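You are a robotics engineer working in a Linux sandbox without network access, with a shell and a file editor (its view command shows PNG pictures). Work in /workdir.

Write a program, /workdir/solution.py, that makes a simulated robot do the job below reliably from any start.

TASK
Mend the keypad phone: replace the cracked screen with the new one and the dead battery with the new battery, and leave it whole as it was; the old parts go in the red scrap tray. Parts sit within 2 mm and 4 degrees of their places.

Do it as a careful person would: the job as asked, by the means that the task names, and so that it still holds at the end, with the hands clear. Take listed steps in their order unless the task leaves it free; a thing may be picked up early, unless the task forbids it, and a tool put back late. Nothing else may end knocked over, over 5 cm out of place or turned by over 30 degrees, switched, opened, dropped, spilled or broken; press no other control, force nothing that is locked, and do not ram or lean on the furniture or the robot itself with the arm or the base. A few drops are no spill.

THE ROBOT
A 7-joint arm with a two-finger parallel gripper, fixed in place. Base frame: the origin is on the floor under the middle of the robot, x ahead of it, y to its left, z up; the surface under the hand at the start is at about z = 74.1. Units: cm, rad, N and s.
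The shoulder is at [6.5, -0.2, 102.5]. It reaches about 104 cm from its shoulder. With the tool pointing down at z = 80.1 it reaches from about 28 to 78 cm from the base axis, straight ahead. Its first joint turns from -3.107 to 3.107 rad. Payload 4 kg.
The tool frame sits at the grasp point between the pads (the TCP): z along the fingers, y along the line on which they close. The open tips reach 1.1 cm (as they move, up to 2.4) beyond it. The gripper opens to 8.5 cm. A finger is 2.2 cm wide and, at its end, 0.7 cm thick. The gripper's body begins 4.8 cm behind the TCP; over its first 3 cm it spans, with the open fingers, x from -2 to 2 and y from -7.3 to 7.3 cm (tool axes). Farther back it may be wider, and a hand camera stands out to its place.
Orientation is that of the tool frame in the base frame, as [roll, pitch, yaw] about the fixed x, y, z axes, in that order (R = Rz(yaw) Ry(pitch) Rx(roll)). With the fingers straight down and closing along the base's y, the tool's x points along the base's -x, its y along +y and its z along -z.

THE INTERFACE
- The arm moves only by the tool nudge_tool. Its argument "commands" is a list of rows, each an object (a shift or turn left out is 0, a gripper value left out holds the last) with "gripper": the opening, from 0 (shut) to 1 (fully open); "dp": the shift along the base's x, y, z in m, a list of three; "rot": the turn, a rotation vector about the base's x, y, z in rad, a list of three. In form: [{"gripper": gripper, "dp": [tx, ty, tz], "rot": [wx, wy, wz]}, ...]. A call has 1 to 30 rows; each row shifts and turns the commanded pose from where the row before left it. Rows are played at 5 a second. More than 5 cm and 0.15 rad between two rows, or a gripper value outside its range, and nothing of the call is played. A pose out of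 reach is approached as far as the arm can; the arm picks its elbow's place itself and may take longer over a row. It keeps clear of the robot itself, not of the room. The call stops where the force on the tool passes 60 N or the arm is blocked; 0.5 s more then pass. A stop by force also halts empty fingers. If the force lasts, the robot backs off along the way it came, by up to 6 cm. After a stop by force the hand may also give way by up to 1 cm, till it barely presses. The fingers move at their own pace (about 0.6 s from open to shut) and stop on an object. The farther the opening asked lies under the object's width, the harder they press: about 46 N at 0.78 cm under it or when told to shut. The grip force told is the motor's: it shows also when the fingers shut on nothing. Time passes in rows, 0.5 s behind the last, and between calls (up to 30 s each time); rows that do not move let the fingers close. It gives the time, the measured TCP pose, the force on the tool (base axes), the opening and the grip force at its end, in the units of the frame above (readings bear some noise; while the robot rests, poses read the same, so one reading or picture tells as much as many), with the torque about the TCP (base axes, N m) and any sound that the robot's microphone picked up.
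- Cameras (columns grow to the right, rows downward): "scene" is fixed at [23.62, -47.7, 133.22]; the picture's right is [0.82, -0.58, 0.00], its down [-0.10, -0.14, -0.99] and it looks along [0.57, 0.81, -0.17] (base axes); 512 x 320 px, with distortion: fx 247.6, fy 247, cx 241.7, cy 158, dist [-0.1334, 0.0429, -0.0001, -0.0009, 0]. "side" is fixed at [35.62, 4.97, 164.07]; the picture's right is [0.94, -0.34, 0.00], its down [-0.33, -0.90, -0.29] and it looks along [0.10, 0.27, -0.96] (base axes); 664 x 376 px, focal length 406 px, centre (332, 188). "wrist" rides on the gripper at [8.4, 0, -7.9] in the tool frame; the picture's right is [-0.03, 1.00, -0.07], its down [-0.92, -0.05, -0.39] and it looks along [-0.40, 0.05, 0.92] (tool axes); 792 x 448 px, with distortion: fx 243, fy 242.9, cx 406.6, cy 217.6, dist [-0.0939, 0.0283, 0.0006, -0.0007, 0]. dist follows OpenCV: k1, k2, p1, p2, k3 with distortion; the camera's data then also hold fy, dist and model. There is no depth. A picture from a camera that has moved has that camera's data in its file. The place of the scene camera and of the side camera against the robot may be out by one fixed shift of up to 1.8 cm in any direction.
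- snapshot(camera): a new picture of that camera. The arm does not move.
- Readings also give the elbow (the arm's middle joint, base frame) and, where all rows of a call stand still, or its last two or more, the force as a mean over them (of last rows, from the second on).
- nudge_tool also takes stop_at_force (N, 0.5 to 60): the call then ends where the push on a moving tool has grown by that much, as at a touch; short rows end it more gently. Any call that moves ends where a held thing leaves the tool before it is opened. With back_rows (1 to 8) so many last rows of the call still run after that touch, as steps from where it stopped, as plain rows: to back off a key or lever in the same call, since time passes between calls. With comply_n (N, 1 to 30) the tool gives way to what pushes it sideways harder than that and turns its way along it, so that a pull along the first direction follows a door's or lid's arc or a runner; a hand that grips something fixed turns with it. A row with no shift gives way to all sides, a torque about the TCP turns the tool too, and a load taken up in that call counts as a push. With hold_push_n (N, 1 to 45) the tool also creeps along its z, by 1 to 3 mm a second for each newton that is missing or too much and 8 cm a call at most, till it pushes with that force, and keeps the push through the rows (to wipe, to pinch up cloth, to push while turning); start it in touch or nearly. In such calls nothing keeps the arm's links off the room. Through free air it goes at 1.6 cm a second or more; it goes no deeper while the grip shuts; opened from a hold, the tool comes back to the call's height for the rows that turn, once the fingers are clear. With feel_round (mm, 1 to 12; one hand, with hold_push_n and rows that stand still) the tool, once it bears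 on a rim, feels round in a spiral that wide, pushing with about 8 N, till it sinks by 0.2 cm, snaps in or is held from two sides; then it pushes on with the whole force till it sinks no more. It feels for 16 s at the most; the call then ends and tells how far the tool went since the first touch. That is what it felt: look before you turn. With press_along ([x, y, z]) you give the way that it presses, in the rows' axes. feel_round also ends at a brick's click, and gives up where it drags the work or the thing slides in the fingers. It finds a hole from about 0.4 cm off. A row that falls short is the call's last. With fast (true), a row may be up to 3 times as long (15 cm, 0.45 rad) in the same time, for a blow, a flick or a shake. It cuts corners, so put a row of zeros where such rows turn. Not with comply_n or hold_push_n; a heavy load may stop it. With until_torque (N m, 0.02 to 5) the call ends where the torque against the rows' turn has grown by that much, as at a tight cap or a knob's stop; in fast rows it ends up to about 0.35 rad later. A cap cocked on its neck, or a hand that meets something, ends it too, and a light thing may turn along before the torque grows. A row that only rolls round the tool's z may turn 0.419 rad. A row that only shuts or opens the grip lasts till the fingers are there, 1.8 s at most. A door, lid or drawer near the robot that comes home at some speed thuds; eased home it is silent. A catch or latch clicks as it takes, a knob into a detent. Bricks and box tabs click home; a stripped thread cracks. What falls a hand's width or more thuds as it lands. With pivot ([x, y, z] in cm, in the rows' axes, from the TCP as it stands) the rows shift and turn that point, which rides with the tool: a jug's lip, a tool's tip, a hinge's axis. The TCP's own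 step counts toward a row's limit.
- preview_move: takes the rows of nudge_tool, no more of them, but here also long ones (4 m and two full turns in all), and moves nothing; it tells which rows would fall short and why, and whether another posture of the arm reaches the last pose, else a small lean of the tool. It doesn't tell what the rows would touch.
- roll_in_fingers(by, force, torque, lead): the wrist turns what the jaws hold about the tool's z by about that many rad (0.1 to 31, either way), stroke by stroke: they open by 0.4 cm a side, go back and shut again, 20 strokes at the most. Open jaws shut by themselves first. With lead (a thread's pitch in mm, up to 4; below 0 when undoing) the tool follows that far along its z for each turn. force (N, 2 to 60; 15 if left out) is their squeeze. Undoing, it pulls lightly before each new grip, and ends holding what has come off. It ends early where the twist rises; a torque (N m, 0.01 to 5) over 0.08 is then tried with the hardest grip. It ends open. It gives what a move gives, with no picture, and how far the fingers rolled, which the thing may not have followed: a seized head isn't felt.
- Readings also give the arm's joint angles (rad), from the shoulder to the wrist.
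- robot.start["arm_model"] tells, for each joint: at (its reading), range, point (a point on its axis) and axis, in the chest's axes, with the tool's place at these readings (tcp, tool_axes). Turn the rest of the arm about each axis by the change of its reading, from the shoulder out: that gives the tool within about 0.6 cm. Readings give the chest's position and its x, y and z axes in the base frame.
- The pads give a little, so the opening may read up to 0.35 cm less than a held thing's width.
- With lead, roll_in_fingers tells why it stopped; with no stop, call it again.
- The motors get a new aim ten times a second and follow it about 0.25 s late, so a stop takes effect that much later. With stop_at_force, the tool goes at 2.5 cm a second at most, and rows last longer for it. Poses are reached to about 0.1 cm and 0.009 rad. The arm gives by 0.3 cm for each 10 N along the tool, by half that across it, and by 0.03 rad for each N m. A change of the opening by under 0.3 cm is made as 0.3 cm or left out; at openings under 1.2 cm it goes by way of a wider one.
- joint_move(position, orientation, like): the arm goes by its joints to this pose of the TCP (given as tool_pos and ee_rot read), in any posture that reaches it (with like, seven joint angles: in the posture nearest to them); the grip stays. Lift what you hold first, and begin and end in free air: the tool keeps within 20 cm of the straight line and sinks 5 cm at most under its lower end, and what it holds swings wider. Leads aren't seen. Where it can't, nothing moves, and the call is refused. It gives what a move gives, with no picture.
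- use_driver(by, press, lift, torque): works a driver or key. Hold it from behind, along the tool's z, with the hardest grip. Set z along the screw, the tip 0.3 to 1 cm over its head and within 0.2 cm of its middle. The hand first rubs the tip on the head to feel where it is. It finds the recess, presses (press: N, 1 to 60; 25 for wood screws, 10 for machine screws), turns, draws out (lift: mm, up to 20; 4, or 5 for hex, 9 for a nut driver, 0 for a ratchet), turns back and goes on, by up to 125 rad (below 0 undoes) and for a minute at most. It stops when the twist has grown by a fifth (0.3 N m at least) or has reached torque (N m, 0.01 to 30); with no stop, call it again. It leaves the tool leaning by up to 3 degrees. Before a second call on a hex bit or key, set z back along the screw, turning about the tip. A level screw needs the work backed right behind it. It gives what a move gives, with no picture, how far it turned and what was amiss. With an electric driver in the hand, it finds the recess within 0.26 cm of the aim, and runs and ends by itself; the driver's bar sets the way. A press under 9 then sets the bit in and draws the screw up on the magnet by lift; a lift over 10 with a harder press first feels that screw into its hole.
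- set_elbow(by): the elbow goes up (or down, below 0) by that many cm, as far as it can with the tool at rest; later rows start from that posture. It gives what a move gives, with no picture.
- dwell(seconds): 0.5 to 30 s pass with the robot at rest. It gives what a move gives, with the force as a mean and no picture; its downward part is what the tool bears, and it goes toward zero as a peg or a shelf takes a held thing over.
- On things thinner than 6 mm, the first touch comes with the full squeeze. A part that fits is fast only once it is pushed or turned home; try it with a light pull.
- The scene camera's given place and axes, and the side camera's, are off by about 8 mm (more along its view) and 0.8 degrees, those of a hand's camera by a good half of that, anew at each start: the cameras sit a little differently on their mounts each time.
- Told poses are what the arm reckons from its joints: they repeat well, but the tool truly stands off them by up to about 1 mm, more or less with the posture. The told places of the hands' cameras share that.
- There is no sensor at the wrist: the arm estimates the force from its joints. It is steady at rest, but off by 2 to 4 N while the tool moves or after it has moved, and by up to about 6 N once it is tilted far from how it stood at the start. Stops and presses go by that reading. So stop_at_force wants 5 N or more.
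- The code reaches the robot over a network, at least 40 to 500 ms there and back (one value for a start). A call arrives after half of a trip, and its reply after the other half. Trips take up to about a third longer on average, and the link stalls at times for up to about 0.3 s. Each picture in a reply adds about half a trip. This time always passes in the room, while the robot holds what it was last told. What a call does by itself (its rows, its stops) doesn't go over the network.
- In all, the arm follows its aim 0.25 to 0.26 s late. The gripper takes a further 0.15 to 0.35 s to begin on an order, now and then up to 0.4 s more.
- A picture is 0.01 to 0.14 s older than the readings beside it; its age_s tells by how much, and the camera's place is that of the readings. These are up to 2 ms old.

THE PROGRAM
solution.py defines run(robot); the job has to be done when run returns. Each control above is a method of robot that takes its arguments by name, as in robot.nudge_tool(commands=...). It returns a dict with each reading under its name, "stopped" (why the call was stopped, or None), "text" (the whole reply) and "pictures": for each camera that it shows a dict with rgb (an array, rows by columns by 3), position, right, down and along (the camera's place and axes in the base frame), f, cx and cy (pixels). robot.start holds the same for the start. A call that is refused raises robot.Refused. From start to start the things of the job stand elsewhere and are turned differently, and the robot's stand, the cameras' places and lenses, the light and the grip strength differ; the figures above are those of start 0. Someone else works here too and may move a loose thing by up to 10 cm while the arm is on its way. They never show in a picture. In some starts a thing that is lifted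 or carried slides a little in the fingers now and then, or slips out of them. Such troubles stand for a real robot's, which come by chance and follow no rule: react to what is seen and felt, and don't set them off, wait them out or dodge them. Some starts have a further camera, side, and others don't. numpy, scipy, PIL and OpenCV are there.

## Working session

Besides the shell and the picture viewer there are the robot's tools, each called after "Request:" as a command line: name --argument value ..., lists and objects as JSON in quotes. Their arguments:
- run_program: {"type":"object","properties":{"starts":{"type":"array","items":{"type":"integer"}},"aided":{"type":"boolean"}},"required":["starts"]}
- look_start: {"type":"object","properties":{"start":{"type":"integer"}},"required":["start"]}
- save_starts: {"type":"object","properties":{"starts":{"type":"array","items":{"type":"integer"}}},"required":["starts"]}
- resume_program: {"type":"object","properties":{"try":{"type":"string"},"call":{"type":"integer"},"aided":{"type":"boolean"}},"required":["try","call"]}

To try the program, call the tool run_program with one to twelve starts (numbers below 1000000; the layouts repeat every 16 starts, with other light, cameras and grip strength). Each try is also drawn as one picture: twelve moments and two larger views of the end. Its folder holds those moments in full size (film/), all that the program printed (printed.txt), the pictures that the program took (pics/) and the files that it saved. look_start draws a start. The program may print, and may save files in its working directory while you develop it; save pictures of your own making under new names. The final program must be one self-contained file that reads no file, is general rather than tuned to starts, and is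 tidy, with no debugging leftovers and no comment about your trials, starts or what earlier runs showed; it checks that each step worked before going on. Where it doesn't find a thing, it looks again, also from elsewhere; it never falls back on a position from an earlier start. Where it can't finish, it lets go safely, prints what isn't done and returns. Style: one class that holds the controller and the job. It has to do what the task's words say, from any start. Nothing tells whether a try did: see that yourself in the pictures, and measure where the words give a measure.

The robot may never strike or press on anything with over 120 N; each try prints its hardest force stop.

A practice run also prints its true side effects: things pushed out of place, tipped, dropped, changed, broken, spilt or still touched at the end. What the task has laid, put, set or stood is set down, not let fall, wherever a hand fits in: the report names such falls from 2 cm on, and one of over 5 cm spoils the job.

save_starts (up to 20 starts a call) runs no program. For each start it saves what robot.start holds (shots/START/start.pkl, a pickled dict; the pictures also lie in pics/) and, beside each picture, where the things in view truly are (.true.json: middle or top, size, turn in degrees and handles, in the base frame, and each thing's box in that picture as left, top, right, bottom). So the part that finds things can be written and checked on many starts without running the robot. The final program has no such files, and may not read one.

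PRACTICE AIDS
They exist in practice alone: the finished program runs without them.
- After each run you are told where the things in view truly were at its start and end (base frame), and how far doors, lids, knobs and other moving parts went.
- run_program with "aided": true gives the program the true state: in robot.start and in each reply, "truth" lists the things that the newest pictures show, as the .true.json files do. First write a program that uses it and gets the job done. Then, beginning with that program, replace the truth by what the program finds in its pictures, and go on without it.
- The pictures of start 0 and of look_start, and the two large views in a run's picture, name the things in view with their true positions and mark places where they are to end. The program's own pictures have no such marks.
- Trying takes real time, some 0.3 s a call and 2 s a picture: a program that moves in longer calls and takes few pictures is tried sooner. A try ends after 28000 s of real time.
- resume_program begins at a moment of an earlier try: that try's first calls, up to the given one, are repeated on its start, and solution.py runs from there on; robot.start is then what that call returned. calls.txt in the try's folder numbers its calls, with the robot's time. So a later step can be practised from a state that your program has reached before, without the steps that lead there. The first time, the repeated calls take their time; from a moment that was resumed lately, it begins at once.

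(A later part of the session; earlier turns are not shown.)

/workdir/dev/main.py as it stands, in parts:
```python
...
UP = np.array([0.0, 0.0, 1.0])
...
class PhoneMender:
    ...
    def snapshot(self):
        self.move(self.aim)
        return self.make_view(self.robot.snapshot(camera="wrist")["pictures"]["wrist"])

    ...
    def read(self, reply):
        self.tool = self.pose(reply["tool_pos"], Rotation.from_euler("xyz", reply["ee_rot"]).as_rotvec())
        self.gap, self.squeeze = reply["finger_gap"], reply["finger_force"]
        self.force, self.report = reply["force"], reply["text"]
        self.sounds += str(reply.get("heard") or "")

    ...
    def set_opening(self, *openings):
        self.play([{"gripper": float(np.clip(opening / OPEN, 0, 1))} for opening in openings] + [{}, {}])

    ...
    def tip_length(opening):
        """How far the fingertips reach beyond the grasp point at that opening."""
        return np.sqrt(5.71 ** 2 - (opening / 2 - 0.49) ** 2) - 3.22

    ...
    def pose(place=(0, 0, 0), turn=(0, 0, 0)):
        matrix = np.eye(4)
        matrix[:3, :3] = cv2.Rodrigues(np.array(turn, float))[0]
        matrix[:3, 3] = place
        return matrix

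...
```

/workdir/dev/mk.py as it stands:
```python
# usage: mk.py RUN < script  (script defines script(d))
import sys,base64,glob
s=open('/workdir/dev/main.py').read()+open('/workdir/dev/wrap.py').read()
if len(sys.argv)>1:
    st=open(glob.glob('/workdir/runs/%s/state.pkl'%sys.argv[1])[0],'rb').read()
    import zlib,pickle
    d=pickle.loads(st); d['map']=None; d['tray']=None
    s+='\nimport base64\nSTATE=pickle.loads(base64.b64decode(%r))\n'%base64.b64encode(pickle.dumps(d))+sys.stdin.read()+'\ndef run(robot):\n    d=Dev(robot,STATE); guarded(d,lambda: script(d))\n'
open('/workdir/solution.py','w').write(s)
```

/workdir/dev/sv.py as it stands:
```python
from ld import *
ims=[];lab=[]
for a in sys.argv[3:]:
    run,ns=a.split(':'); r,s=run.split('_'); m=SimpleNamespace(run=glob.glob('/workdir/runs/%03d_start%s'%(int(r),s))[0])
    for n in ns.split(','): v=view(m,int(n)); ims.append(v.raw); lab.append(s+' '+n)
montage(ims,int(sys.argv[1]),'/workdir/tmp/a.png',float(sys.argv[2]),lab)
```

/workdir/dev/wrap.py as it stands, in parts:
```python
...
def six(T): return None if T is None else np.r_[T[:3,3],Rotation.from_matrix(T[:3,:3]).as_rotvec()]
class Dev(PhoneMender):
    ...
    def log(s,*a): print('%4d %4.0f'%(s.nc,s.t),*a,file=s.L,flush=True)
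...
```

```bash
cd /workdir/runs && rm -rf 035*/pics; sed -n '/grasp board/,$p' 035_start132/log.txt | tail -n +20 | cut -c1-230 | head -50; echo; for s in 126 129 133; do echo == $s; grep -E "calibrate|touch_cover" 035_start$s/log.txt | head -2 | cut -c1-200; sed -n '/inspect dead battery/,/inspect board/p' 035_start$s/log.txt | grep -E "battery|peck" | head -24| cut -c1-210; done
```

```text
 323  406 inspect new battery True views [59, 60, 61] first 0.95 best 0.95 seat [-0.019  0.026  0.004  0.     0.    -0.002] h 3.41 moved [-0.05 -0.02 -0.07] true [ 0.03 -0.   -0.09] 0
 332  414 inspect board True views [62, 63, 64] first 0.79 best 0.79 out [-10.153 -18.582  -2.525  -0.     -0.     -1.599] h 1.68 moved [ 0.01  0.   -0.02] true [ 0.02  0.02 -0.23] 0
 332  414 grasp board [0 0 0] cost 6.7 [ 1.8   0.    1.55 -0.    0.   -0.  ]
 345  432 pick board True view 65 gap-w -0.03 ff 89.2 lag 0.01 [0.1, 2.8, 0.6]
 345  432 carry board to [ 0.   -0.    0.79  0.    0.   -0.  ]
 350  440 held board view 66 first 0.77 [-0.13  0.01  0.    0.    0.01 -0.  ] best 0.77 [-0.13  0.01  0.    0.    0.01 -0.  ]
 357  448   peck [ 0.02 -0.02  0.02 -0.   -0.   -0.  ] [-0.3, -0.4, 4.7]
 357  448 insert board
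 371  462 inspect board True views [67, 68, 69] first 0.79 best 0.79 seat [-0.049 -0.022 -0.033  0.     0.    -0.005] h 4.17 moved [-0.07 -0.01 -0.05] true [-0.05  0.05 -0.24] 0
 371  462 inspect keypad True views [67, 68, 69] first 0.87 best 0.87 seat [-0.017  0.008  0.018  0.     0.    -0.017] h 4.37 moved [-0.02  0.01  0.02] true [ 0.04 -0.03 -0.3 ] 0
 380  470 inspect microphone True views [70, 71, 72] first 0.93 best 0.93 seat [-0.02   0.026  0.057  0.     0.    -0.045] h 4.41 moved [-0.02  0.03  0.06] true [ 0.01  0.1  -0.04] 0
 389  478 inspect earpiece True views [73, 74, 75] first 0.89 best 0.89 seat [-0.06  -0.06  -0.009  0.     0.     3.141] h 4.34 moved [-0.06 -0.06 -0.01] true [ 0.04  0.03 -0.15] 0
 389  478 EVENT drag earpiece
 417  512 inspect earpiece True views [76, 77, 78] first 0.89 best 0.89 seat [-0.028  0.005 -0.006  0.     0.    -0.034] h 4.35 moved [ 0.02  0.05 -0.01] true [ 0.03  0.1  -0.14] 0
 438  555 inspect new screen False views [83, 84, 85] first 0.00 best 0.00
 447  568 inspect new screen True views [86, 87, 88] first 0.91 best 0.91 out [ -3.237 -19.362  -3.37   -0.269  -0.23   -0.001] h 0.98 moved [ 0.02 -0.06  0.56] true [-0.    0.04 -0.1 ] 19
 447  568 grasp new screen [ 0.  -0.1  0. ] cost 5.5 [ 0.03  0.    2.47  0.    0.1  -0.  ]
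 460  584 EVENT stop@460 in row 4: the force on the tool pa
 460  584 stopped in row 4: the force on the tool passed its limit at 60 N (the readings are from after the stop); the commanded pose is now the measured one [1.4, -1.0, 0.4] [ -1.61 -18.67   0.1 ] [0.681, 0.777, 0.443, 1.785, -0.
 460  584 pick new screen False view 89 gap-w -0.77 ff 1.9 lag 0.00 [1.4, -1.0, 0.4]
 460  584 EVENT pick failed new screen
 475  599 inspect new screen True views [90, 91, 92] first 0.00 best 0.95 out [ -2.672 -21.278  -3.274   0.      0.     -0.154] h 1.08 moved [ 0.5  -1.84 -0.54] true [ 0.01  0.05 -0.09] 0
 475  599 grasp new screen [0 0 0] cost 4.7 [ 0.   -0.    2.37  0.    0.    0.  ]
 488  620 pick new screen True view 93 gap-w -0.04 ff 90.2 lag -0.02 [-1.0, 0.0, -0.5]
 488  620 carry new screen to [ 2.09 -0.03  0.94  0.    0.   -0.01]
 493  627 held new screen view 94 first 0.75 [-0.    0.06  0.   -0.   -0.02  0.  ] best 0.75 [-0.    0.06  0.   -0.   -0.02  0.  ]
 500  636   peck [ 0.04  0.01 -0.   -0.   -0.    0.  ] [-1.1, -0.3, 3.6]
 500  636 insert new screen
 514  649 inspect new screen True views [95, 96, 97] first 0.95 best 0.95 seat [-0.094 -0.065 -0.019  0.     0.    -0.003] h 4.33 moved [-0.09 -0.04 -0.01] true [ 0.    0.09 -0.13] 0
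 523  658 inspect cover True views [98, 99, 100] first 0.84 best 0.84 out [ -9.994 -12.971  -3.521  -0.     -0.     -1.586] h 0.00 moved [0.01 0.07 0.  ] true [ 0.02  0.06 -0.16] 0
 523  658 grasp cover [0 0 0] cost 7.7 [ 0.    0.    2.31 -0.    0.   -0.  ]
 536  675 pick cover True view 101 gap-w -0.06 ff 88.4 lag 0.06 [0.6, -1.2, -0.3]
 536  675 carry cover to [ 0.   -0.    0.11  0.    0.   -0.  ]
 541  684 held cover view 102 first 0.87 [-0.01  0.04 -0.   -0.    0.01 -0.  ] best 0.87 [-0.01  0.04 -0.   -0.    0.01 -0.  ]
 548  693   peck [ 0.02 -0.03 -0.02 -0.    0.   -0.  ] [-0.6, -3.0, 6.1]
 548  693 insert cover
 562  707 inspect cover True views [103, 104, 105] first 0.80 best 0.80 seat [ 0.008 -0.021  0.015  0.     0.     0.001] h 3.54 moved [-0.01  0.01  0.04] true [-0.01 -0.01 -0.13] 0
 571  716 touch_cover dz 0.100 [-1.6, -1.3, 5.4]
 574  719 heard snap [-4.1, -4.2, 13.3]
 586  732 inspect cracked screen True views [106, 107, 108] first 0.93 best 0.93 out [-11.304  28.142  -3.982   0.      0.      1.298] h 0.37 moved [-0.02 -0.01 -0.02] true [-0.04  0.03 -0.2 ] 0
 598  744 inspect dead battery True views [110, 111, 112] first 0.91 best 0.91 out [-9.954 22.691 -3.037  0.     0.     1.297] h 0.37 moved [-0.02  0.   -0.02] true [ 0.04  0.06 -0.13] 0
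 602  748 EVENT BAD earpiece [0. 0. 0.] -3.0 0

== 126
  30   47 touch_cover dz -0.079 [-0.7, -0.8, 3.5]
  31   48 calibrate True scale 0.970 [ 0.19 -0.38 -0.18 -0.01  0.01  0.  ] [41.08 43.38 76.9   0.    0.    0.76] f 230.8
 218  260 inspect dead battery True views [41, 42, 43] first 0.95 best 0.95 seat [-0.016  0.002 -0.042  0.     0.     0.001] h 3.37 moved [-0.02  0.   -0.04] true [ 0.02 -0.05 -0.06] 0
 221  264 grasp dead battery [0 0 0] cost 4.3 [ 0.    0.    2.47  0.    0.   -0.  ]
 230  281 pick dead battery True view 45 gap-w -0.03 ff 19.7 lag 0.05 [0.0, -0.8, -0.6]
 230  281 carry dead battery to [-1.61 26.51 -3.01  0.    0.   -0.15]
 240  294 set_down dead battery [ 0.02 -0.04  0.   -0.   -0.    0.  ] [-0.3, -2.3, 2.9]
 254  308 inspect dead battery True views [46, 47, 48] first 0.93 best 0.93 out [-0.873 26.515 -2.996  0.     0.    -0.157] h 0.42 moved [-0.05  0.05  0.02] true [ 0.02 -0.03 -0.11] 0
 278  346 inspect new battery True views [54, 55, 56] first 0.96 best 0.96 out [  3.691 -29.532  -3.413   0.      0.      0.634] h 0.00 moved [-0.17 -0.25 -0.42] true [-0.04  0.01 -0.13] 0
 278  346 grasp new battery [0 0 0] cost 4.3 [ 0.    0.    2.47 -0.   -0.   -0.  ]
 290  362 pick new battery True view 57 gap-w -0.03 ff 20.3 lag 0.01 [0.5, 0.1, -0.4]
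 290  362 carry new battery to [-0.76 -0.    0.    0.    0.    0.  ]
 295  370 held new battery view 58 first 0.65 [ 0.14 -0.02 -0.   -0.    0.02  0.  ] best 0.65 [ 0.14 -0.02 -0.   -0.    0.02  0.  ]
 302  378   peck [-0.02 -0.    0.22 -0.   -0.    0.  ] [-3.1, -3.5, 6.6]
 310  387   peck [ 0.28  0.01  0.29  0.   -0.    0.  ] [-0.5, -0.3, 7.1]
 315  393   peck [-0.11 -0.05  0.22  0.   -0.    0.  ] [-1.2, -0.8, 5.5]
 323  402   peck [ 0.04 -0.    0.2  -0.   -0.    0.  ] [-0.7, -3.4, 5.7]
 331  411   peck [-0.   -0.07  0.17  0.   -0.    0.  ] [-2.7, -2.4, 6.0]
 339  420   peck [ 0.41 -0.01  0.23  0.   -0.01  0.  ] [0.1, -1.9, 6.9]
 344  426   peck [-0.1  -0.    0.19  0.   -0.    0.  ] [2.8, 1.0, 4.2]
 352  435   peck [ 0.02 -0.06  0.15  0.    0.    0.  ] [-0.3, -0.4, 4.2]
 352  435 insert new battery
 352  435 EVENT pecks new battery 8
 366  448 inspect new battery True views [59, 60, 61] first 0.94 best 0.94 seat [-0.022 -0.026 -0.054  0.     0.     0.001] h 3.36 moved [-0.04  0.03 -0.2 ] true [-0.07  0.03 -0.07] 0
 576  690 inspect dead battery True views [100, 101, 102] first 0.94 best 0.94 out [-0.873 26.507 -3.015  0.     0.    -0.157] h 0.40 moved [ 0.   -0.01 -0.02] true [ 0.03 -0.03 -0.13] 0
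== 129
  30   42 touch_cover dz -0.080 [-0.6, -2.0, 4.7]
  31   43 calibrate True scale 0.999 [ 0.07  0.35 -0.21 -0.    0.   -0.  ] [53.71 49.18 77.5   0.    0.    0.73] f 203.0
 214  218 inspect dead battery True views [41, 42, 43] first 0.95 best 0.95 seat [-0.043 -0.025 -0.083  0.     0.     0.   ] h 3.34 moved [-0.04 -0.03 -0.08] true [ 0.01  0.01 -0.08] 0
 217  221 grasp dead battery [0 0 0] cost 4.4 [0.   0.   2.46 0.   0.   0.  ]
 226  232 pick dead battery True view 45 gap-w -0.01 ff 19.8 lag -0.01 [0.2, -1.0, 1.5]
 226  232 carry dead battery to [-3.77 19.1  -3.02  0.    0.    1.05]
 237  245 set_down dead battery [ 0.11  0.08 -0.06 -0.    0.   -0.  ] [0.5, -2.5, 2.3]
 251  260 inspect dead battery True views [46, 47, 48] first 0.95 best 0.95 out [-3.024 19.164 -3.088  0.     0.     1.056] h 0.33 moved [-0.07 -0.02 -0.01] true [ 0.05 -0.01 -0.08] 0
 275  293 inspect new battery True views [54, 55, 56] first 0.96 best 0.96 out [ -3.319 -16.606  -2.817   0.056   0.182   0.388] h 0.60 moved [-0.09  0.13  0.2 ] true [ 0.03 -0.02 -0.02] 11
 275  293 grasp new battery [0 0 0] cost 4.4 [ 0.    0.    2.46 -0.    0.   -0.  ]
 288  307 pick new battery True view 57 gap-w 0.02 ff 19.5 lag 0.04 [0.3, -1.5, 1.3]
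 288  307 carry new battery to [-0.78  0.    0.    0.    0.    0.  ]
 293  313 held new battery view 58 first 0.84 [ 0.2  -0.06  0.    0.   -0.02  0.  ] best 0.84 [ 0.2  -0.06  0.    0.   -0.02  0.  ]
 300  320   peck [-0.    0.01  0.33 -0.   -0.01  0.  ] [-2.7, -4.5, 7.4]
 304  325   peck [ 0.23  0.05  0.47  0.   -0.01  0.  ] [-0.6, -2.2, 7.8]
 307  329   peck [-0.07  0.01  0.21  0.   -0.01  0.  ] [-1.0, -1.3, 6.3]
 315  336   peck [-0.02  0.09  0.33 -0.   -0.01  0.  ] [-2.1, -5.6, 8.3]
 323  344   peck [ 0.02 -0.08  0.36 -0.   -0.01  0.  ] [-2.2, -4.4, 7.8]
 331  352   peck [ 0.42  0.04  0.47  0.   -0.01  0.  ] [-0.2, -0.9, 7.0]
 339  360   peck [-0.12  0.02  0.22  0.   -0.01 -0.  ] [2.6, 1.7, 4.1]
 347  368   peck [-0.05  0.06  0.21 -0.   -0.01  0.  ] [-1.4, -2.4, 6.2]
 347  368 insert new battery
 347  368 EVENT pecks new battery 8
 361  379 inspect new battery True views [59, 60, 61] first 0.95 best 0.95 seat [-0.075  0.014 -0.063  0.     0.     0.002] h 3.36 moved [-0.03 -0.05 -0.27] true [ 0.06  0.02 -0.06] 0
 608  626 inspect dead battery True views [107, 108, 109] first 0.95 best 0.95 out [-2.987 19.148 -3.087  0.     0.     1.057] h 0.33 moved [ 0.   -0.04  0.  ] true [ 0.08  0.   -0.08] 0
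== 133
  34   58 touch_cover dz -0.014 [-1.2, -2.0, 6.5]
  35   59 calibrate True scale 1.090 [-0.09 -0.41  1.08 -0.   -0.   -0.01] [44.78 41.79 77.43  0.    0.    0.79] f 251.2
 221  316 inspect dead battery True views [41, 42, 43] first 0.92 best 0.92 seat [-0.025 -0.013  0.016  0.     0.     0.001] h 3.46 moved [-0.03 -0.01  0.02] true [-0.03  0.06 -0.02] 0
 224  320 grasp dead battery [0 0 0] cost 4.7 [-0.    0.    2.43  0.    0.   -0.  ]
 236  340 pick dead battery True view 45 gap-w -0.06 ff 85.6 lag -0.01 [0.4, -0.4, 3.2]
 236  340 carry dead battery to [-3.67 18.15 -3.04  0.    0.   -0.28]
 246  354 set_down dead battery [ 0.    0.06  0.02 -0.   -0.    0.  ] [0.4, -0.8, 6.6]
 260  371 inspect dead battery True views [46, 47, 48] first 0.89 best 0.89 out [-2.789 18.201 -2.993  0.     0.    -0.278] h 0.45 moved [ 0.02 -0.    0.03] true [ 0.02 -0.03 -0.03] 0
 284  413 inspect new battery True views [54, 55, 56] first 0.93 best 0.93 out [ -1.676 -27.369  -2.537  -0.091  -0.246   0.189] h 0.90 moved [ 0.25 -0.06  0.57] true [-0.04  0.01  0.01] 14
 284  413 grasp new battery [0 0 0] cost 4.7 [ 0.    0.    2.43 -0.    0.    0.  ]
 297  432 pick new battery True view 57 gap-w -0.03 ff 86.2 lag 0.02 [-0.5, -2.2, 2.4]
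 297  432 carry new battery to [-0.85  0.    0.    0.    0.    0.  ]
 302  441 held new battery view 58 first 0.84 [-0.08  0.03 -0.    0.    0.01 -0.  ] best 0.84 [-0.08  0.03 -0.    0.    0.01 -0.  ]
 309  450   peck [ 0.04 -0.03  0.22 -0.   -0.   -0.01] [-2.4, -1.7, 7.5]
 317  461   peck [ 0.07  0.    0.23 -0.   -0.01  0.  ] [-3.3, -3.4, 9.4]
 325  471   peck [-0.05 -0.    0.1  -0.   -0.    0.  ] [2.6, -0.9, 5.6]
 325  471 insert new battery
 325  471 EVENT pecks new battery 3
 339  487 inspect new battery True views [59, 60, 61] first 0.92 best 0.92 seat [-0.05   0.044  0.026  0.     0.    -0.002] h 3.47 moved [-0.01  0.05 -0.07] true [ 0.01  0.08 -0.01] 0
 548  777 inspect dead battery True views [100, 101, 102] first 0.89 best 0.89 out [-2.797 18.227 -2.983  0.     0.    -0.278] h 0.46 moved [-0.01  0.02  0.01] true [ 0.   -0.01 -0.02] 0
```

```bash
cd /workdir/runs && grep -E "new screen" 035_start129/log.txt | cut -c1-220; echo; grep -E "grasp|carry|inspect" 035_start127/log.txt | cut -c1-180
```

```text
 448  474 inspect new screen False views [80, 81, 82] first 0.00 best 0.00
 457  483 inspect new screen True views [83, 84, 85] first 0.95 best 0.95 out [-8.98  -9.779 -3.799 -0.299 -0.072  0.399] h 0.62 moved [ 0.01 -0.14  0.22] true [ 0.11  0.03 -0.08] 19
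 457  483 grasp new screen [0 0 0] cost 5.5 [ 0.   -0.04  2.48 -0.   -0.   -0.  ]
 470  497 pick new screen False view 86 gap-w -0.79 ff 0.5 lag 0.38 [-0.2, -2.1, 5.4]
 470  497 EVENT pick failed new screen
 485  510 inspect new screen True views [87, 88, 89] first 0.95 best 0.95 out [-8.915 -9.67  -3.813 -0.288 -0.071  0.392] h 0.61 moved [0.1  0.21 0.01] true [ 0.09  0.05 -0.09] 18
 485  510 grasp new screen [ 0  0 -1] cost 11.7 [-1.   -0.04  2.48  0.   -0.    0.  ]
 498  523 pick new screen True view 90 gap-w -0.01 ff 19.5 lag 0.00 [-0.5, -1.3, 1.4]
 498  523 carry new screen to [ 2.24 -0.01  1.    0.    0.    0.  ]
 503  530 held new screen view 91 first 0.83 [-0.07 -0.03  0.    0.    0.01  0.  ] best 0.83 [-0.07 -0.03  0.    0.    0.01  0.  ]
 509  536 insert new screen
 523  548 inspect new screen True views [92, 93, 94] first 0.96 best 0.96 seat [-0.031 -0.015  0.003  0.     0.     0.002] h 4.42 moved [-0.07  0.    0.  ] true [ 0.09  0.05 -0.07] 0

  56   78 inspect cover True views [10, 11, 12] first 0.89 best 0.89 seat [-0.005 -0.013 -0.108  0.     0.     0.   ] h 3.44 moved [-0.   -0.01 -0.11]
  56   78 grasp cover [0 0 0] cost 7.9 [ 0.   -0.    2.24 -0.    0.   -0.  ]
  67   91 carry cover to [ -3.   -13.    -3.42   0.     0.     0.  ]
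  91  118 inspect cover True views [14, 15, 16] first 0.89 best 0.89 out [ -3.018 -13.003  -3.547   0.      0.      0.   ] h 0.00 moved [-0.02 -0.01 -0.02] true [-0.04 -0.05 -0.13]
 100  126 inspect cracked screen True views [17, 18, 19] first 0.97 best 0.97 seat [-0.015 -0.015  0.03   0.     0.     0.001] h 4.47 moved [-0.01 -0.02  0.03]
 115  146 grasp cracked screen [0 0 0] cost 3.5 [ 0.    0.    2.34 -0.    0.    0.  ]
 127  162 carry cracked screen to [-2.83 13.86 -3.02  0.    0.    0.9 ]
 151  189 inspect cracked screen True views [26, 27, 28] first 0.95 best 0.95 out [-5.154 13.826 -4.004  0.     0.     0.9  ] h 0.44 moved [-0.03  0.07 -0.02]
 163  203 inspect cover True views [30, 31, 32] first 0.88 best 0.88 out [ -3.019 -13.015  -3.547   0.      0.     -0.   ] h 0.00 moved [-0.   -0.01  0.  ] true [-0.04 -0.06 -0.13]
 172  211 inspect board True views [33, 34, 35] first 0.84 best 0.84 seat [-0.012 -0.009  0.012  0.     0.    -0.001] h 4.29 moved [-0.01 -0.01  0.01]
 172  211 grasp board [0 0 0] cost 7.0 [ 1.94 -0.    1.43  0.   -0.   -0.  ]
 185  226 carry board to [  3.05 -13.02  -1.66   0.     0.    -0.  ]
 207  251 inspect board True views [38, 39, 40] first 0.84 best 0.84 out [  2.999 -12.999  -2.554   0.      0.     -0.   ] h 1.73 moved [-0.03 -0.03 -0.05] true [-0.04 -0.03 -0.21]
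 216  260 inspect dead battery True views [41, 42, 43] first 0.94 best 0.94 seat [-0.024 -0.013  0.     0.     0.     0.001] h 3.42 moved [-0.02 -0.01  0.  ]
 219  263 grasp dead battery [0 0 0] cost 4.4 [ 0.    0.    2.45  0.    0.   -0.  ]
 231  278 carry dead battery to [-7.45 17.47 -3.02  0.    0.    0.91]
 255  307 inspect dead battery True views [46, 47, 48] first 0.94 best 0.94 out [-6.648 17.502 -3.017  0.     0.     0.909] h 0.41 moved [ 0.03 -0.    0.  ]
 279  348 inspect new battery True views [54, 55, 56] first 0.96 best 0.96 out [ 11.989 -27.876  -2.663   0.253  -0.074   0.469] h 0.76 moved [-0.1   0.07  0.38] true [-0.08  0.03 
 291  363 grasp new battery [-1.57  0.2  -0.4 ] cost 8.3 [ 0.    0.4   2.33 -0.16 -0.16 -1.57]
 303  379 carry new battery to [ -1.   -22.    -3.42   0.     0.     0.  ]
 326  408 inspect new battery True views [62, 63, 64] first 0.95 best 0.95 out [ -0.183 -21.968  -3.424   0.      0.      0.002] h 0.00 moved [-0.06  0.01 -0.1 ] true [-0.12  0.01 
 326  408 grasp new battery [0 0 0] cost 4.4 [ 0.    0.    2.45  0.   -0.    0.  ]
 339  424 carry new battery to [-0.8  0.   0.   0.   0.   0. ]
 365  453 inspect new battery True views [67, 68, 69] first 0.94 best 0.94 seat [-0.047 -0.03  -0.006  0.     0.     0.002] h 3.42 moved [ 0.01 -0.02  0.01]
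 374  461 inspect board True views [70, 71, 72] first 0.83 best 0.83 out [  3.002 -12.995  -2.51    0.      0.      0.   ] h 1.77 moved [0.   0.   0.04] true [-0.04 -0.02 -0.16] 0
 374  461 grasp board [0 0 0] cost 7.0 [ 1.94 -0.    1.43  0.    0.    0.  ]
 383  473 carry board to [0.   0.   0.86 0.   0.   0.  ]
 409  501 inspect board True views [75, 76, 77] first 0.81 best 0.81 seat [-0.024 -0.04   0.008  0.     0.    -0.001] h 4.29 moved [-0.06 -0.01  0.04]
 409  501 inspect keypad True views [75, 76, 77] first 0.86 best 0.86 seat [ 0.01  -0.035  0.042  0.     0.    -0.   ] h 4.49 moved [ 0.01 -0.03  0.04]
 418  509 inspect microphone True views [78, 79, 80] first 0.90 best 0.90 seat [-0.039 -0.04   0.064  0.     0.    -0.003] h 4.51 moved [-0.04 -0.04  0.06]
 427  517 inspect earpiece True views [81, 82, 83] first 0.89 best 0.89 seat [-0.051 -0.038 -0.006  0.     0.     0.003] h 4.44 moved [-0.05 -0.04 -0.01]
 448  555 inspect new screen True views [88, 89, 90] first 0.99 best 0.99 out [  5.599 -21.503  -4.444   0.      0.      0.476] h 0.00 moved [-0.01  0.11 -0.39] true [-0.11  0.03 -
 448  555 grasp new screen [0 0 0] cost 3.5 [-0.    0.    2.34  0.    0.    0.  ]
 461  572 carry new screen to [ 2.28 -0.04  1.02  0.    0.   -0.  ]
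 484  598 inspect new screen True views [93, 94, 95] first 0.97 best 0.97 seat [ 0.044 -0.045  0.003  0.     0.     0.003] h 4.45 moved [ 0.01 -0.02 -0.04]
 493  606 inspect cover True views [96, 97, 98] first 0.88 best 0.88 out [ -3.014 -13.008  -3.547   0.      0.      0.001] h 0.00 moved [0.01 0.01 0.  ] true [-0.04 -0.05 -0.13] 0
 493  606 grasp cover [0 0 0] cost 7.9 [0.   0.   2.24 0.   0.   0.  ]
 506  622 carry cover to [0.   0.   0.12 0.   0.   0.  ]
 532  650 inspect cover True views [101, 102, 103] first 0.88 best 0.88 seat [-0.015 -0.018  0.015  0.     0.    -0.003] h 3.56 moved [-0.   -0.03  0.02]
 559  678 inspect cracked screen True views [104, 105, 106] first 0.95 best 0.95 out [-5.144 13.814 -3.996  0.     0.     0.9  ] h 0.45 moved [-0.   -0.02  0.01]
 571  689 inspect dead battery True views [108, 109, 110] first 0.93 best 0.93 out [-6.661 17.506 -3.028  0.     0.     0.908] h 0.40 moved [-0.    0.01 -0.01]
```

```bash
cd /workdir/runs && python - <<'E'
import glob,re,numpy as np
np.set_printoptions(precision=2,suppress=True,linewidth=200)
def arr(l,k=0): return np.array(re.findall(r'\[([^\]]*)\]',l)[k].replace(',',' ').split(),float)
R=[]
for f in sorted(glob.glob('03[345]*/log.txt')):
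    L=open(f).read().split('\n')
    dead=[l for l in L if 'inspect dead battery' in l and 'seat' in l][0]
    i=[k for k,l in enumerate(L) if 'held new battery' in l][0]
    pk=[l for l in L[i:] if 'peck' in l][0]
    fin=[l for l in L[i:] if 'inspect new battery' in l][0]
    g=[l for l in L[:i] if 'grasp new battery' in l][-1]
    o=[l for l in L[:i] if 'inspect new battery' in l][-1]
    r=np.r_[arr(dead,1)[:3],arr(L[i])[:2],arr(pk)[:3],arr(pk,1),arr(fin,1)[:3]]
    R.append(r); print(f[4:12],r[:3],r[3:5],r[5:8],r[8:11],r[11:],arr(g),arr(o,1)[3:])
print(np.mean(R,0),np.std(R,0))
E
cd /workdir/dev && python sv.py 2 0.8 35_132:86,87,88,89 35_129:85,86
```

```text
start100 [-0.07  0.   -0.06] [-0.07  0.04] [-0.01 -0.05  0.15] [-0.2  0.2  8.8] [-0.03 -0.04 -0.01] [0.  0.  1.5] [ 0.  0. -0.]
start101 [-0.02 -0.02 -0.05] [ 0.02 -0.  ] [0.02 0.01 0.05] [-2.  1.  2.] [ 0.01  0.02 -0.04] [0. 0. 0.] [-0.09 -0.24  0.19]
start102 [-0.02 -0.01 -0.04] [ 0.   -0.01] [-0.01  0.   -0.05] [ 0.3 -0.4  5.6] [-0.01  0.03 -0.05] [0. 0. 0.] [ 0.    0.   -0.66]
start103 [-0.05 -0.01 -0.09] [0.03 0.05] [0.   0.01 0.06] [-2.1 -1.2  2.5] [-0.05  0.01 -0.06] [0. 0. 0.] [ 0.    0.   -0.23]
start104 [-0.04 -0.03 -0.06] [-0.05 -0.04] [ 0.01  0.01 -0.  ] [ 0.8 -0.2  7.2] [-0.03 -0.03 -0.04] [0. 0. 0.] [0.  0.  0.4]
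start105 [-0.03 -0.01 -0.06] [0.01 0.04] [-0.    0.03  0.05] [-1.3  0.6  4.9] [-0.01  0.02 -0.04] [0. 0. 0.] [ 0.06 -0.21  0.15]
start106 [-0.03  0.02 -0.04] [-0.06 -0.04] [-0.01 -0.   -0.07] [ 2.1 -0.2  2.2] [-0.01 -0.03 -0.05] [0. 0. 0.] [ 0.    0.   -0.23]
start107 [-0.02 -0.03 -0.06] [-0.07 -0.  ] [-0.01  0.03 -0.  ] [-1.2  0.5  0.2] [-0.05  0.01 -0.04] [0. 0. 0.] [0.  0.  0.5]
start108 [-0.05 -0.01 -0.09] [-0.01 -0.02] [-0.04 -0.02 -0.11] [-0.6 -0.5  0.3] [-0.02  0.01 -0.06] [0.  0.1 0. ] [ 0.    0.   -0.38]
start109 [-0.05 -0.02 -0.02] [-0.07  0.01] [0.   0.03 0.  ] [-2.5  0.3  4.2] [-0.07 -0.06 -0.01] [0. 0. 0.] [-0.02  0.15 -0.21]
start110 [-0.02 -0.01 -0.05] [ 0.01 -0.03] [-0.    0.04 -0.01] [0.5 0.8 1.5] [-0.    0.01 -0.03] [0. 0. 0.] [0.   0.   0.65]
start111 [-0.02 -0.01 -0.07] [0.03 0.  ] [0.   0.03 0.05] [-1.1 -1.4  3.6] [-0.    0.01 -0.06] [ 0.   0.3 -0.4] [ 0.25 -0.07  0.47]
start112 [-0.03  0.01 -0.07] [0.07 0.03] [-0.01 -0.02  0.08] [ 1.  -0.1  3.3] [-0.01  0.01 -0.06] [ 0.  -0.1  0. ] [-0.09 -0.31 -0.41]
start113 [-0.04 -0.02 -0.03] [-0.05  0.01] [ 0.05 -0.04  0.08] [-1.  -1.7  4. ] [ 0.01 -0.01 -0.04] [0. 0. 0.] [0.04 0.18 0.39]
start114 [-0.04 -0.04 -0.07] [0.05 0.03] [-0.03  0.02  0.09] [-0.5 -1.7  2.8] [ 0.01 -0.02 -0.06] [ 0.   0.  -0.4] [ 0.   0.  -0.2]
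start115 [-0.04 -0.01 -0.05] [0.08 0.04] [-0.05 -0.    0.11] [ 1.9 -0.2  3. ] [-0.03  0.   -0.02] [0.  0.2 0. ] [-0.26  0.25 -0.09]
start116 [-0.03 -0.01 -0.06] [-0.04  0.04] [0.07 0.03 0.15] [-2.5 -2.7  6.5] [-0.09  0.01 -0.07] [0.  0.  1.5] [ 0.  0. -0.]
start117 [-0.05 -0.01 -0.09] [0.21 0.03] [-0.06 -0.    0.02] [-0.1 -1.   3.6] [-0.04 -0.04 -0.07] [0. 0. 0.] [-0.09 -0.24  0.19]
start118 [-0.04 -0.   -0.03] [-0.08  0.06] [-0.01  0.02 -0.03] [ 0.9 -0.8  1. ] [-0.03  0.04 -0.01] [0. 0. 0.] [0. 0. 0.]
start119 [-0.05 -0.03 -0.07] [0.02 0.03] [-0.03 -0.05 -0.  ] [-0.9 -0.2  2.1] [-0.03 -0.06 -0.06] [0. 0. 0.] [ 0.    0.   -0.23]
start120 [-0.03  0.01 -0.02] [0.04 0.  ] [-0.06 -0.01 -0.  ] [-3.5 -3.1  3. ] [ 0.   -0.01 -0.02] [0. 0. 0.] [0.   0.   0.41]
start121 [-0.03 -0.01 -0.03] [ 0. -0.] [-0.    0.02  0.03] [-1.8 -2.4  3.8] [ 0.01  0.01 -0.01] [0. 0. 0.] [ 0.07 -0.21  0.15]
start122 [-0.03  0.02 -0.08] [-0.14 -0.04] [-0.01  0.02 -0.03] [-1.8 -1.3  3.1] [ 0.01  0.04 -0.08] [0. 0. 0.] [ 0.    0.   -0.23]
start123 [-0.04 -0.01 -0.02] [-0.01  0.06] [-0.01  0.    0.12] [ 0.6 -2.1  4.5] [-0.03  0.02 -0.03] [ 0.   0.3 -1.5] [ 0.12  0.3  -0.38]
start124 [-0.04  0.   -0.04] [0.03 0.03] [-0.02 -0.02  0.08] [-1.6 -0.9  5.6] [-0.02 -0.02 -0.02] [0.  0.1 0. ] [ 0.    0.   -0.38]
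start125 [-0.05 -0.   -0.06] [-0.02  0.01] [0.   0.01 0.07] [-2.3 -0.4  5.4] [-0.01  0.03 -0.05] [0. 0. 0.] [-0.03  0.16 -0.21]
start126 [-0.02  0.   -0.04] [ 0.14 -0.02] [-0.02 -0.    0.22] [-3.1 -3.5  6.6] [-0.02 -0.03 -0.05] [0. 0. 0.] [0.   0.   0.63]
start127 [-0.02 -0.01  0.  ] [-0.05 -0.01] [-0.06 -0.01 -0.01] [-0.6 -2.2  3.7] [-0.05 -0.03 -0.01] [0. 0. 0.] [0. 0. 0.]
start128 [-0.02 -0.02  0.04] [0.01 0.03] [ 0.02 -0.04  0.08] [ 0.  -1.   6.3] [-0.   -0.04  0.02] [ 0.  -0.1  0. ] [-0.07 -0.31 -0.4 ]
start129 [-0.04 -0.03 -0.08] [ 0.2  -0.06] [-0.    0.01  0.33] [-2.7 -4.5  7.4] [-0.07  0.01 -0.06] [0. 0. 0.] [0.06 0.18 0.39]
start130 [-0.02  0.   -0.01] [ 0.06 -0.  ] [-0.01 -0.04  0.08] [-1.3 -0.8  3.8] [-0.01 -0.04  0.  ] [ 0.   0.  -0.4] [ 0.   0.  -0.2]
start131 [-0.01  0.   -0.05] [0.04 0.03] [-0.02  0.02  0.03] [-1.9  0.7  2.8] [-0.01  0.01 -0.04] [0.  0.2 0. ] [-0.26  0.25 -0.09]
start132 [-0.04  0.   -0.01] [-0.08 -0.01] [0.03 0.04 0.07] [-2.3 -2.7  6.4] [-0.02  0.03  0.  ] [0.  0.  1.5] [ 0.  0. -0.]
start133 [-0.03 -0.01  0.02] [-0.08  0.03] [ 0.04 -0.03  0.22] [-2.4 -1.7  7.5] [-0.05  0.04  0.03] [0. 0. 0.] [-0.09 -0.25  0.19]
start134 [-0.02  0.   -0.03] [-0.04 -0.02] [ 0.04 -0.   -0.01] [-1.1  0.7  5. ] [-0.01  0.   -0.  ] [0. 0. 0.] [ 0.    0.   -0.66]
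start135 [-0.02  0.   -0.04] [-0.05  0.06] [-0.02  0.02 -0.01] [0.2 0.4 2.2] [-0.05  0.03 -0.03] [0. 0. 0.] [ 0.    0.   -0.23]
[-0.03 -0.01 -0.05  0.    0.01 -0.01  0.    0.05 -0.95 -0.94  4.07 -0.02 -0.   -0.03] [0.01 0.01 0.03 0.07 0.03 0.03 0.03 0.09 1.37 1.32 2.09 0.02 0.03 0.03]
```

View /workdir/tmp/a.png

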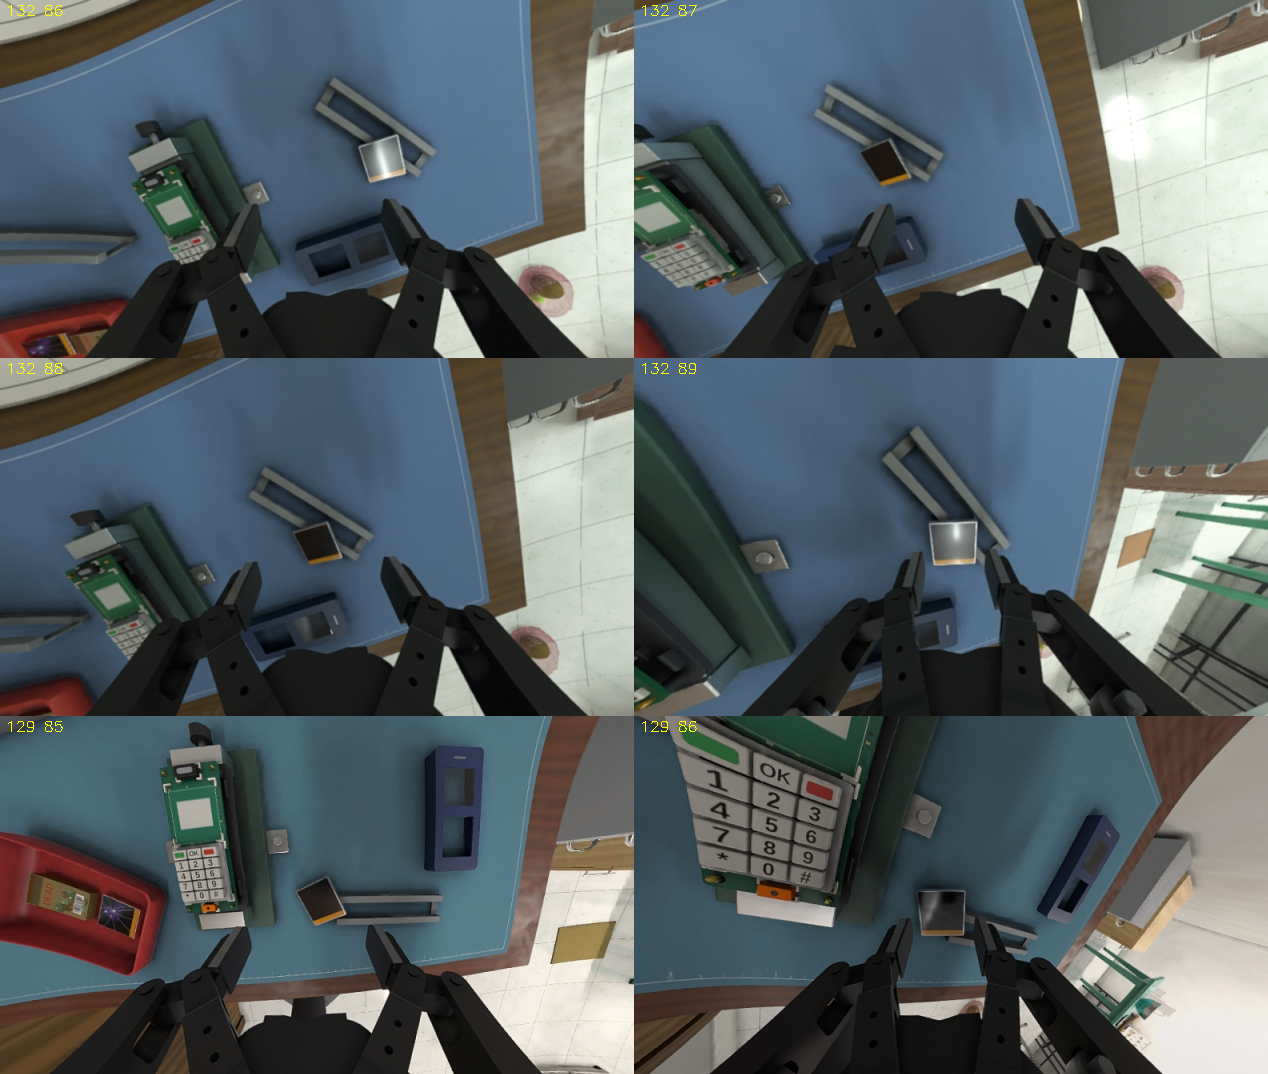

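```bash
cd /workdir/dev && sed -n '456,462p' ../runs/035_start132/calls.txt | cut -c1-200; cat s0.py; cat > s1.py <<'E'
def script(d):
    w=3.98*d.scale
    print(six(inv(d.phone)@d.tool), d.gap-w, d.force, 'tip h', (d.tool@d.pose(UP*d.tip_length(d.gap)))[2,3]-d.mat_z)
    for o in (0.4,0.05,-0.3,-0.8):
        d.set_opening(w+o); t=[x for x in d.robot.snapshot(camera='wrist')['truth'] if x['name']=='new screen']
        print(o,'gap-w %.2f'%(d.gap-w),d.squeeze,d.force,d.o['stopped'],[(x['centre'],x['tilt']) for x in t])
E
cat s1.py | python mk.py 035_start132
```

```text
456 578.1 s nudge_tool
457 579.0 s nudge_tool
458 580.0 s nudge_tool
459 582.0 s nudge_tool
460 584.1 s nudge_tool
461 585.0 s nudge_tool
462 586.7 s nudge_tool
def rel(d,tag=''):
    d.truth={}; d.snapshot(); b=d.truth['main board']; print(tag,'board',b['centre'],b['tilt'],b['foot_top_z'],'toolz %.2f'%d.tool[2,3],d.gap,d.o['finger_force'],d.force,end=' ')
    for k in ('keypad','microphone','earpiece'):
        t=d.truth.get(k)
        if t: print(k[:3],d.phone[:3,:3].T@(np.subtract(t['centre'],b['centre'])),t['yaw']-b['yaw'],t['tilt'],end=' ')
    print()
```

Request:
resume_program --try "035_start132" --call 459 --aided true

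```text
start 132: the program ran to its end; ended at 589 s after 9 calls; force stops 1, the hardest at 60 N; side effects: the hand isn't clear of mend screen; picture: runs/036_start132/film.png
truly, at the start (base frame, cm): new battery middle [62.1, 7.0, 75.4], turned -56.0 degrees; new screen middle [57.9, 13.2, 76.1], turned -58.0 degrees; keypad middle [45.9, 28.4, 79.7], turned -56.0 degrees; front cover middle [48.0, 29.8, 79.2], turned -56.0 degrees; cracked screen middle [49.8, 31.0, 79.5], turned -56.0 degrees; scrap tray top [25.6, 45.4, 75.4], turned -71.0 degrees; spares rest middle [60.5, 14.3, 75.5], turned -109.0 degrees
truly, at the end (base frame, cm): new battery middle [47.4, 29.5, 78.7], turned -56.0 degrees; new screen middle [59.9, 11.0, 76.4], turned -62.0 degrees; main board middle [48.1, 29.9, 79.3], turned -56.0 degrees; keypad middle [45.9, 28.5, 79.7], turned -57.0 degrees; front cover middle [47.0, 13.5, 75.8], turned -147.0 degrees; cracked screen middle [24.8, 48.1, 75.6], turned 18.0 degrees; dead battery middle [26.5, 42.7, 75.7], turned 18.0 degrees; scrap tray top [25.6, 45.4, 75.4], turned -71.0 degrees; spares rest middle [60.7, 14.1, 75.5], turned -109.0 degrees; leaflet middle [75.6, 41.3, 87.7], turned -57.0 degrees; parts rest middle [41.2, 48.5, 77.0], turned -82.0 degrees
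[ -1.69 -18.63  -0.17   2.86  -0.02   0.19] 0.7591692951987672 [1.2, -2.0, 0.3] tip h 1.1312246146712397
0.4 gap-w 0.35 0.0 [-0.6, -3.6, 0.4] None [([57.9, 13.2, 76.1], 19)]
0.05 gap-w 0.08 0.0 [-0.7, -3.9, 0.0] None [([57.8, 13.3, 76.0], 18)]
-0.3 gap-w -0.04 18.8 [-0.9, -2.9, 1.2] None [([57.8, 13.3, 76.1], 18)]
-0.8 gap-w -1.12 0.9 [-0.1, -0.1, 2.7] stopped in row 1: the force on the tool passed its limit at 60 N (the readings are from after the stop); the commanded pose is now the measured one [([59.9, 11.0, 76.5], 7)]
cpu 0 picks 0 stop@5 in row 1: the force on the tool pa
```

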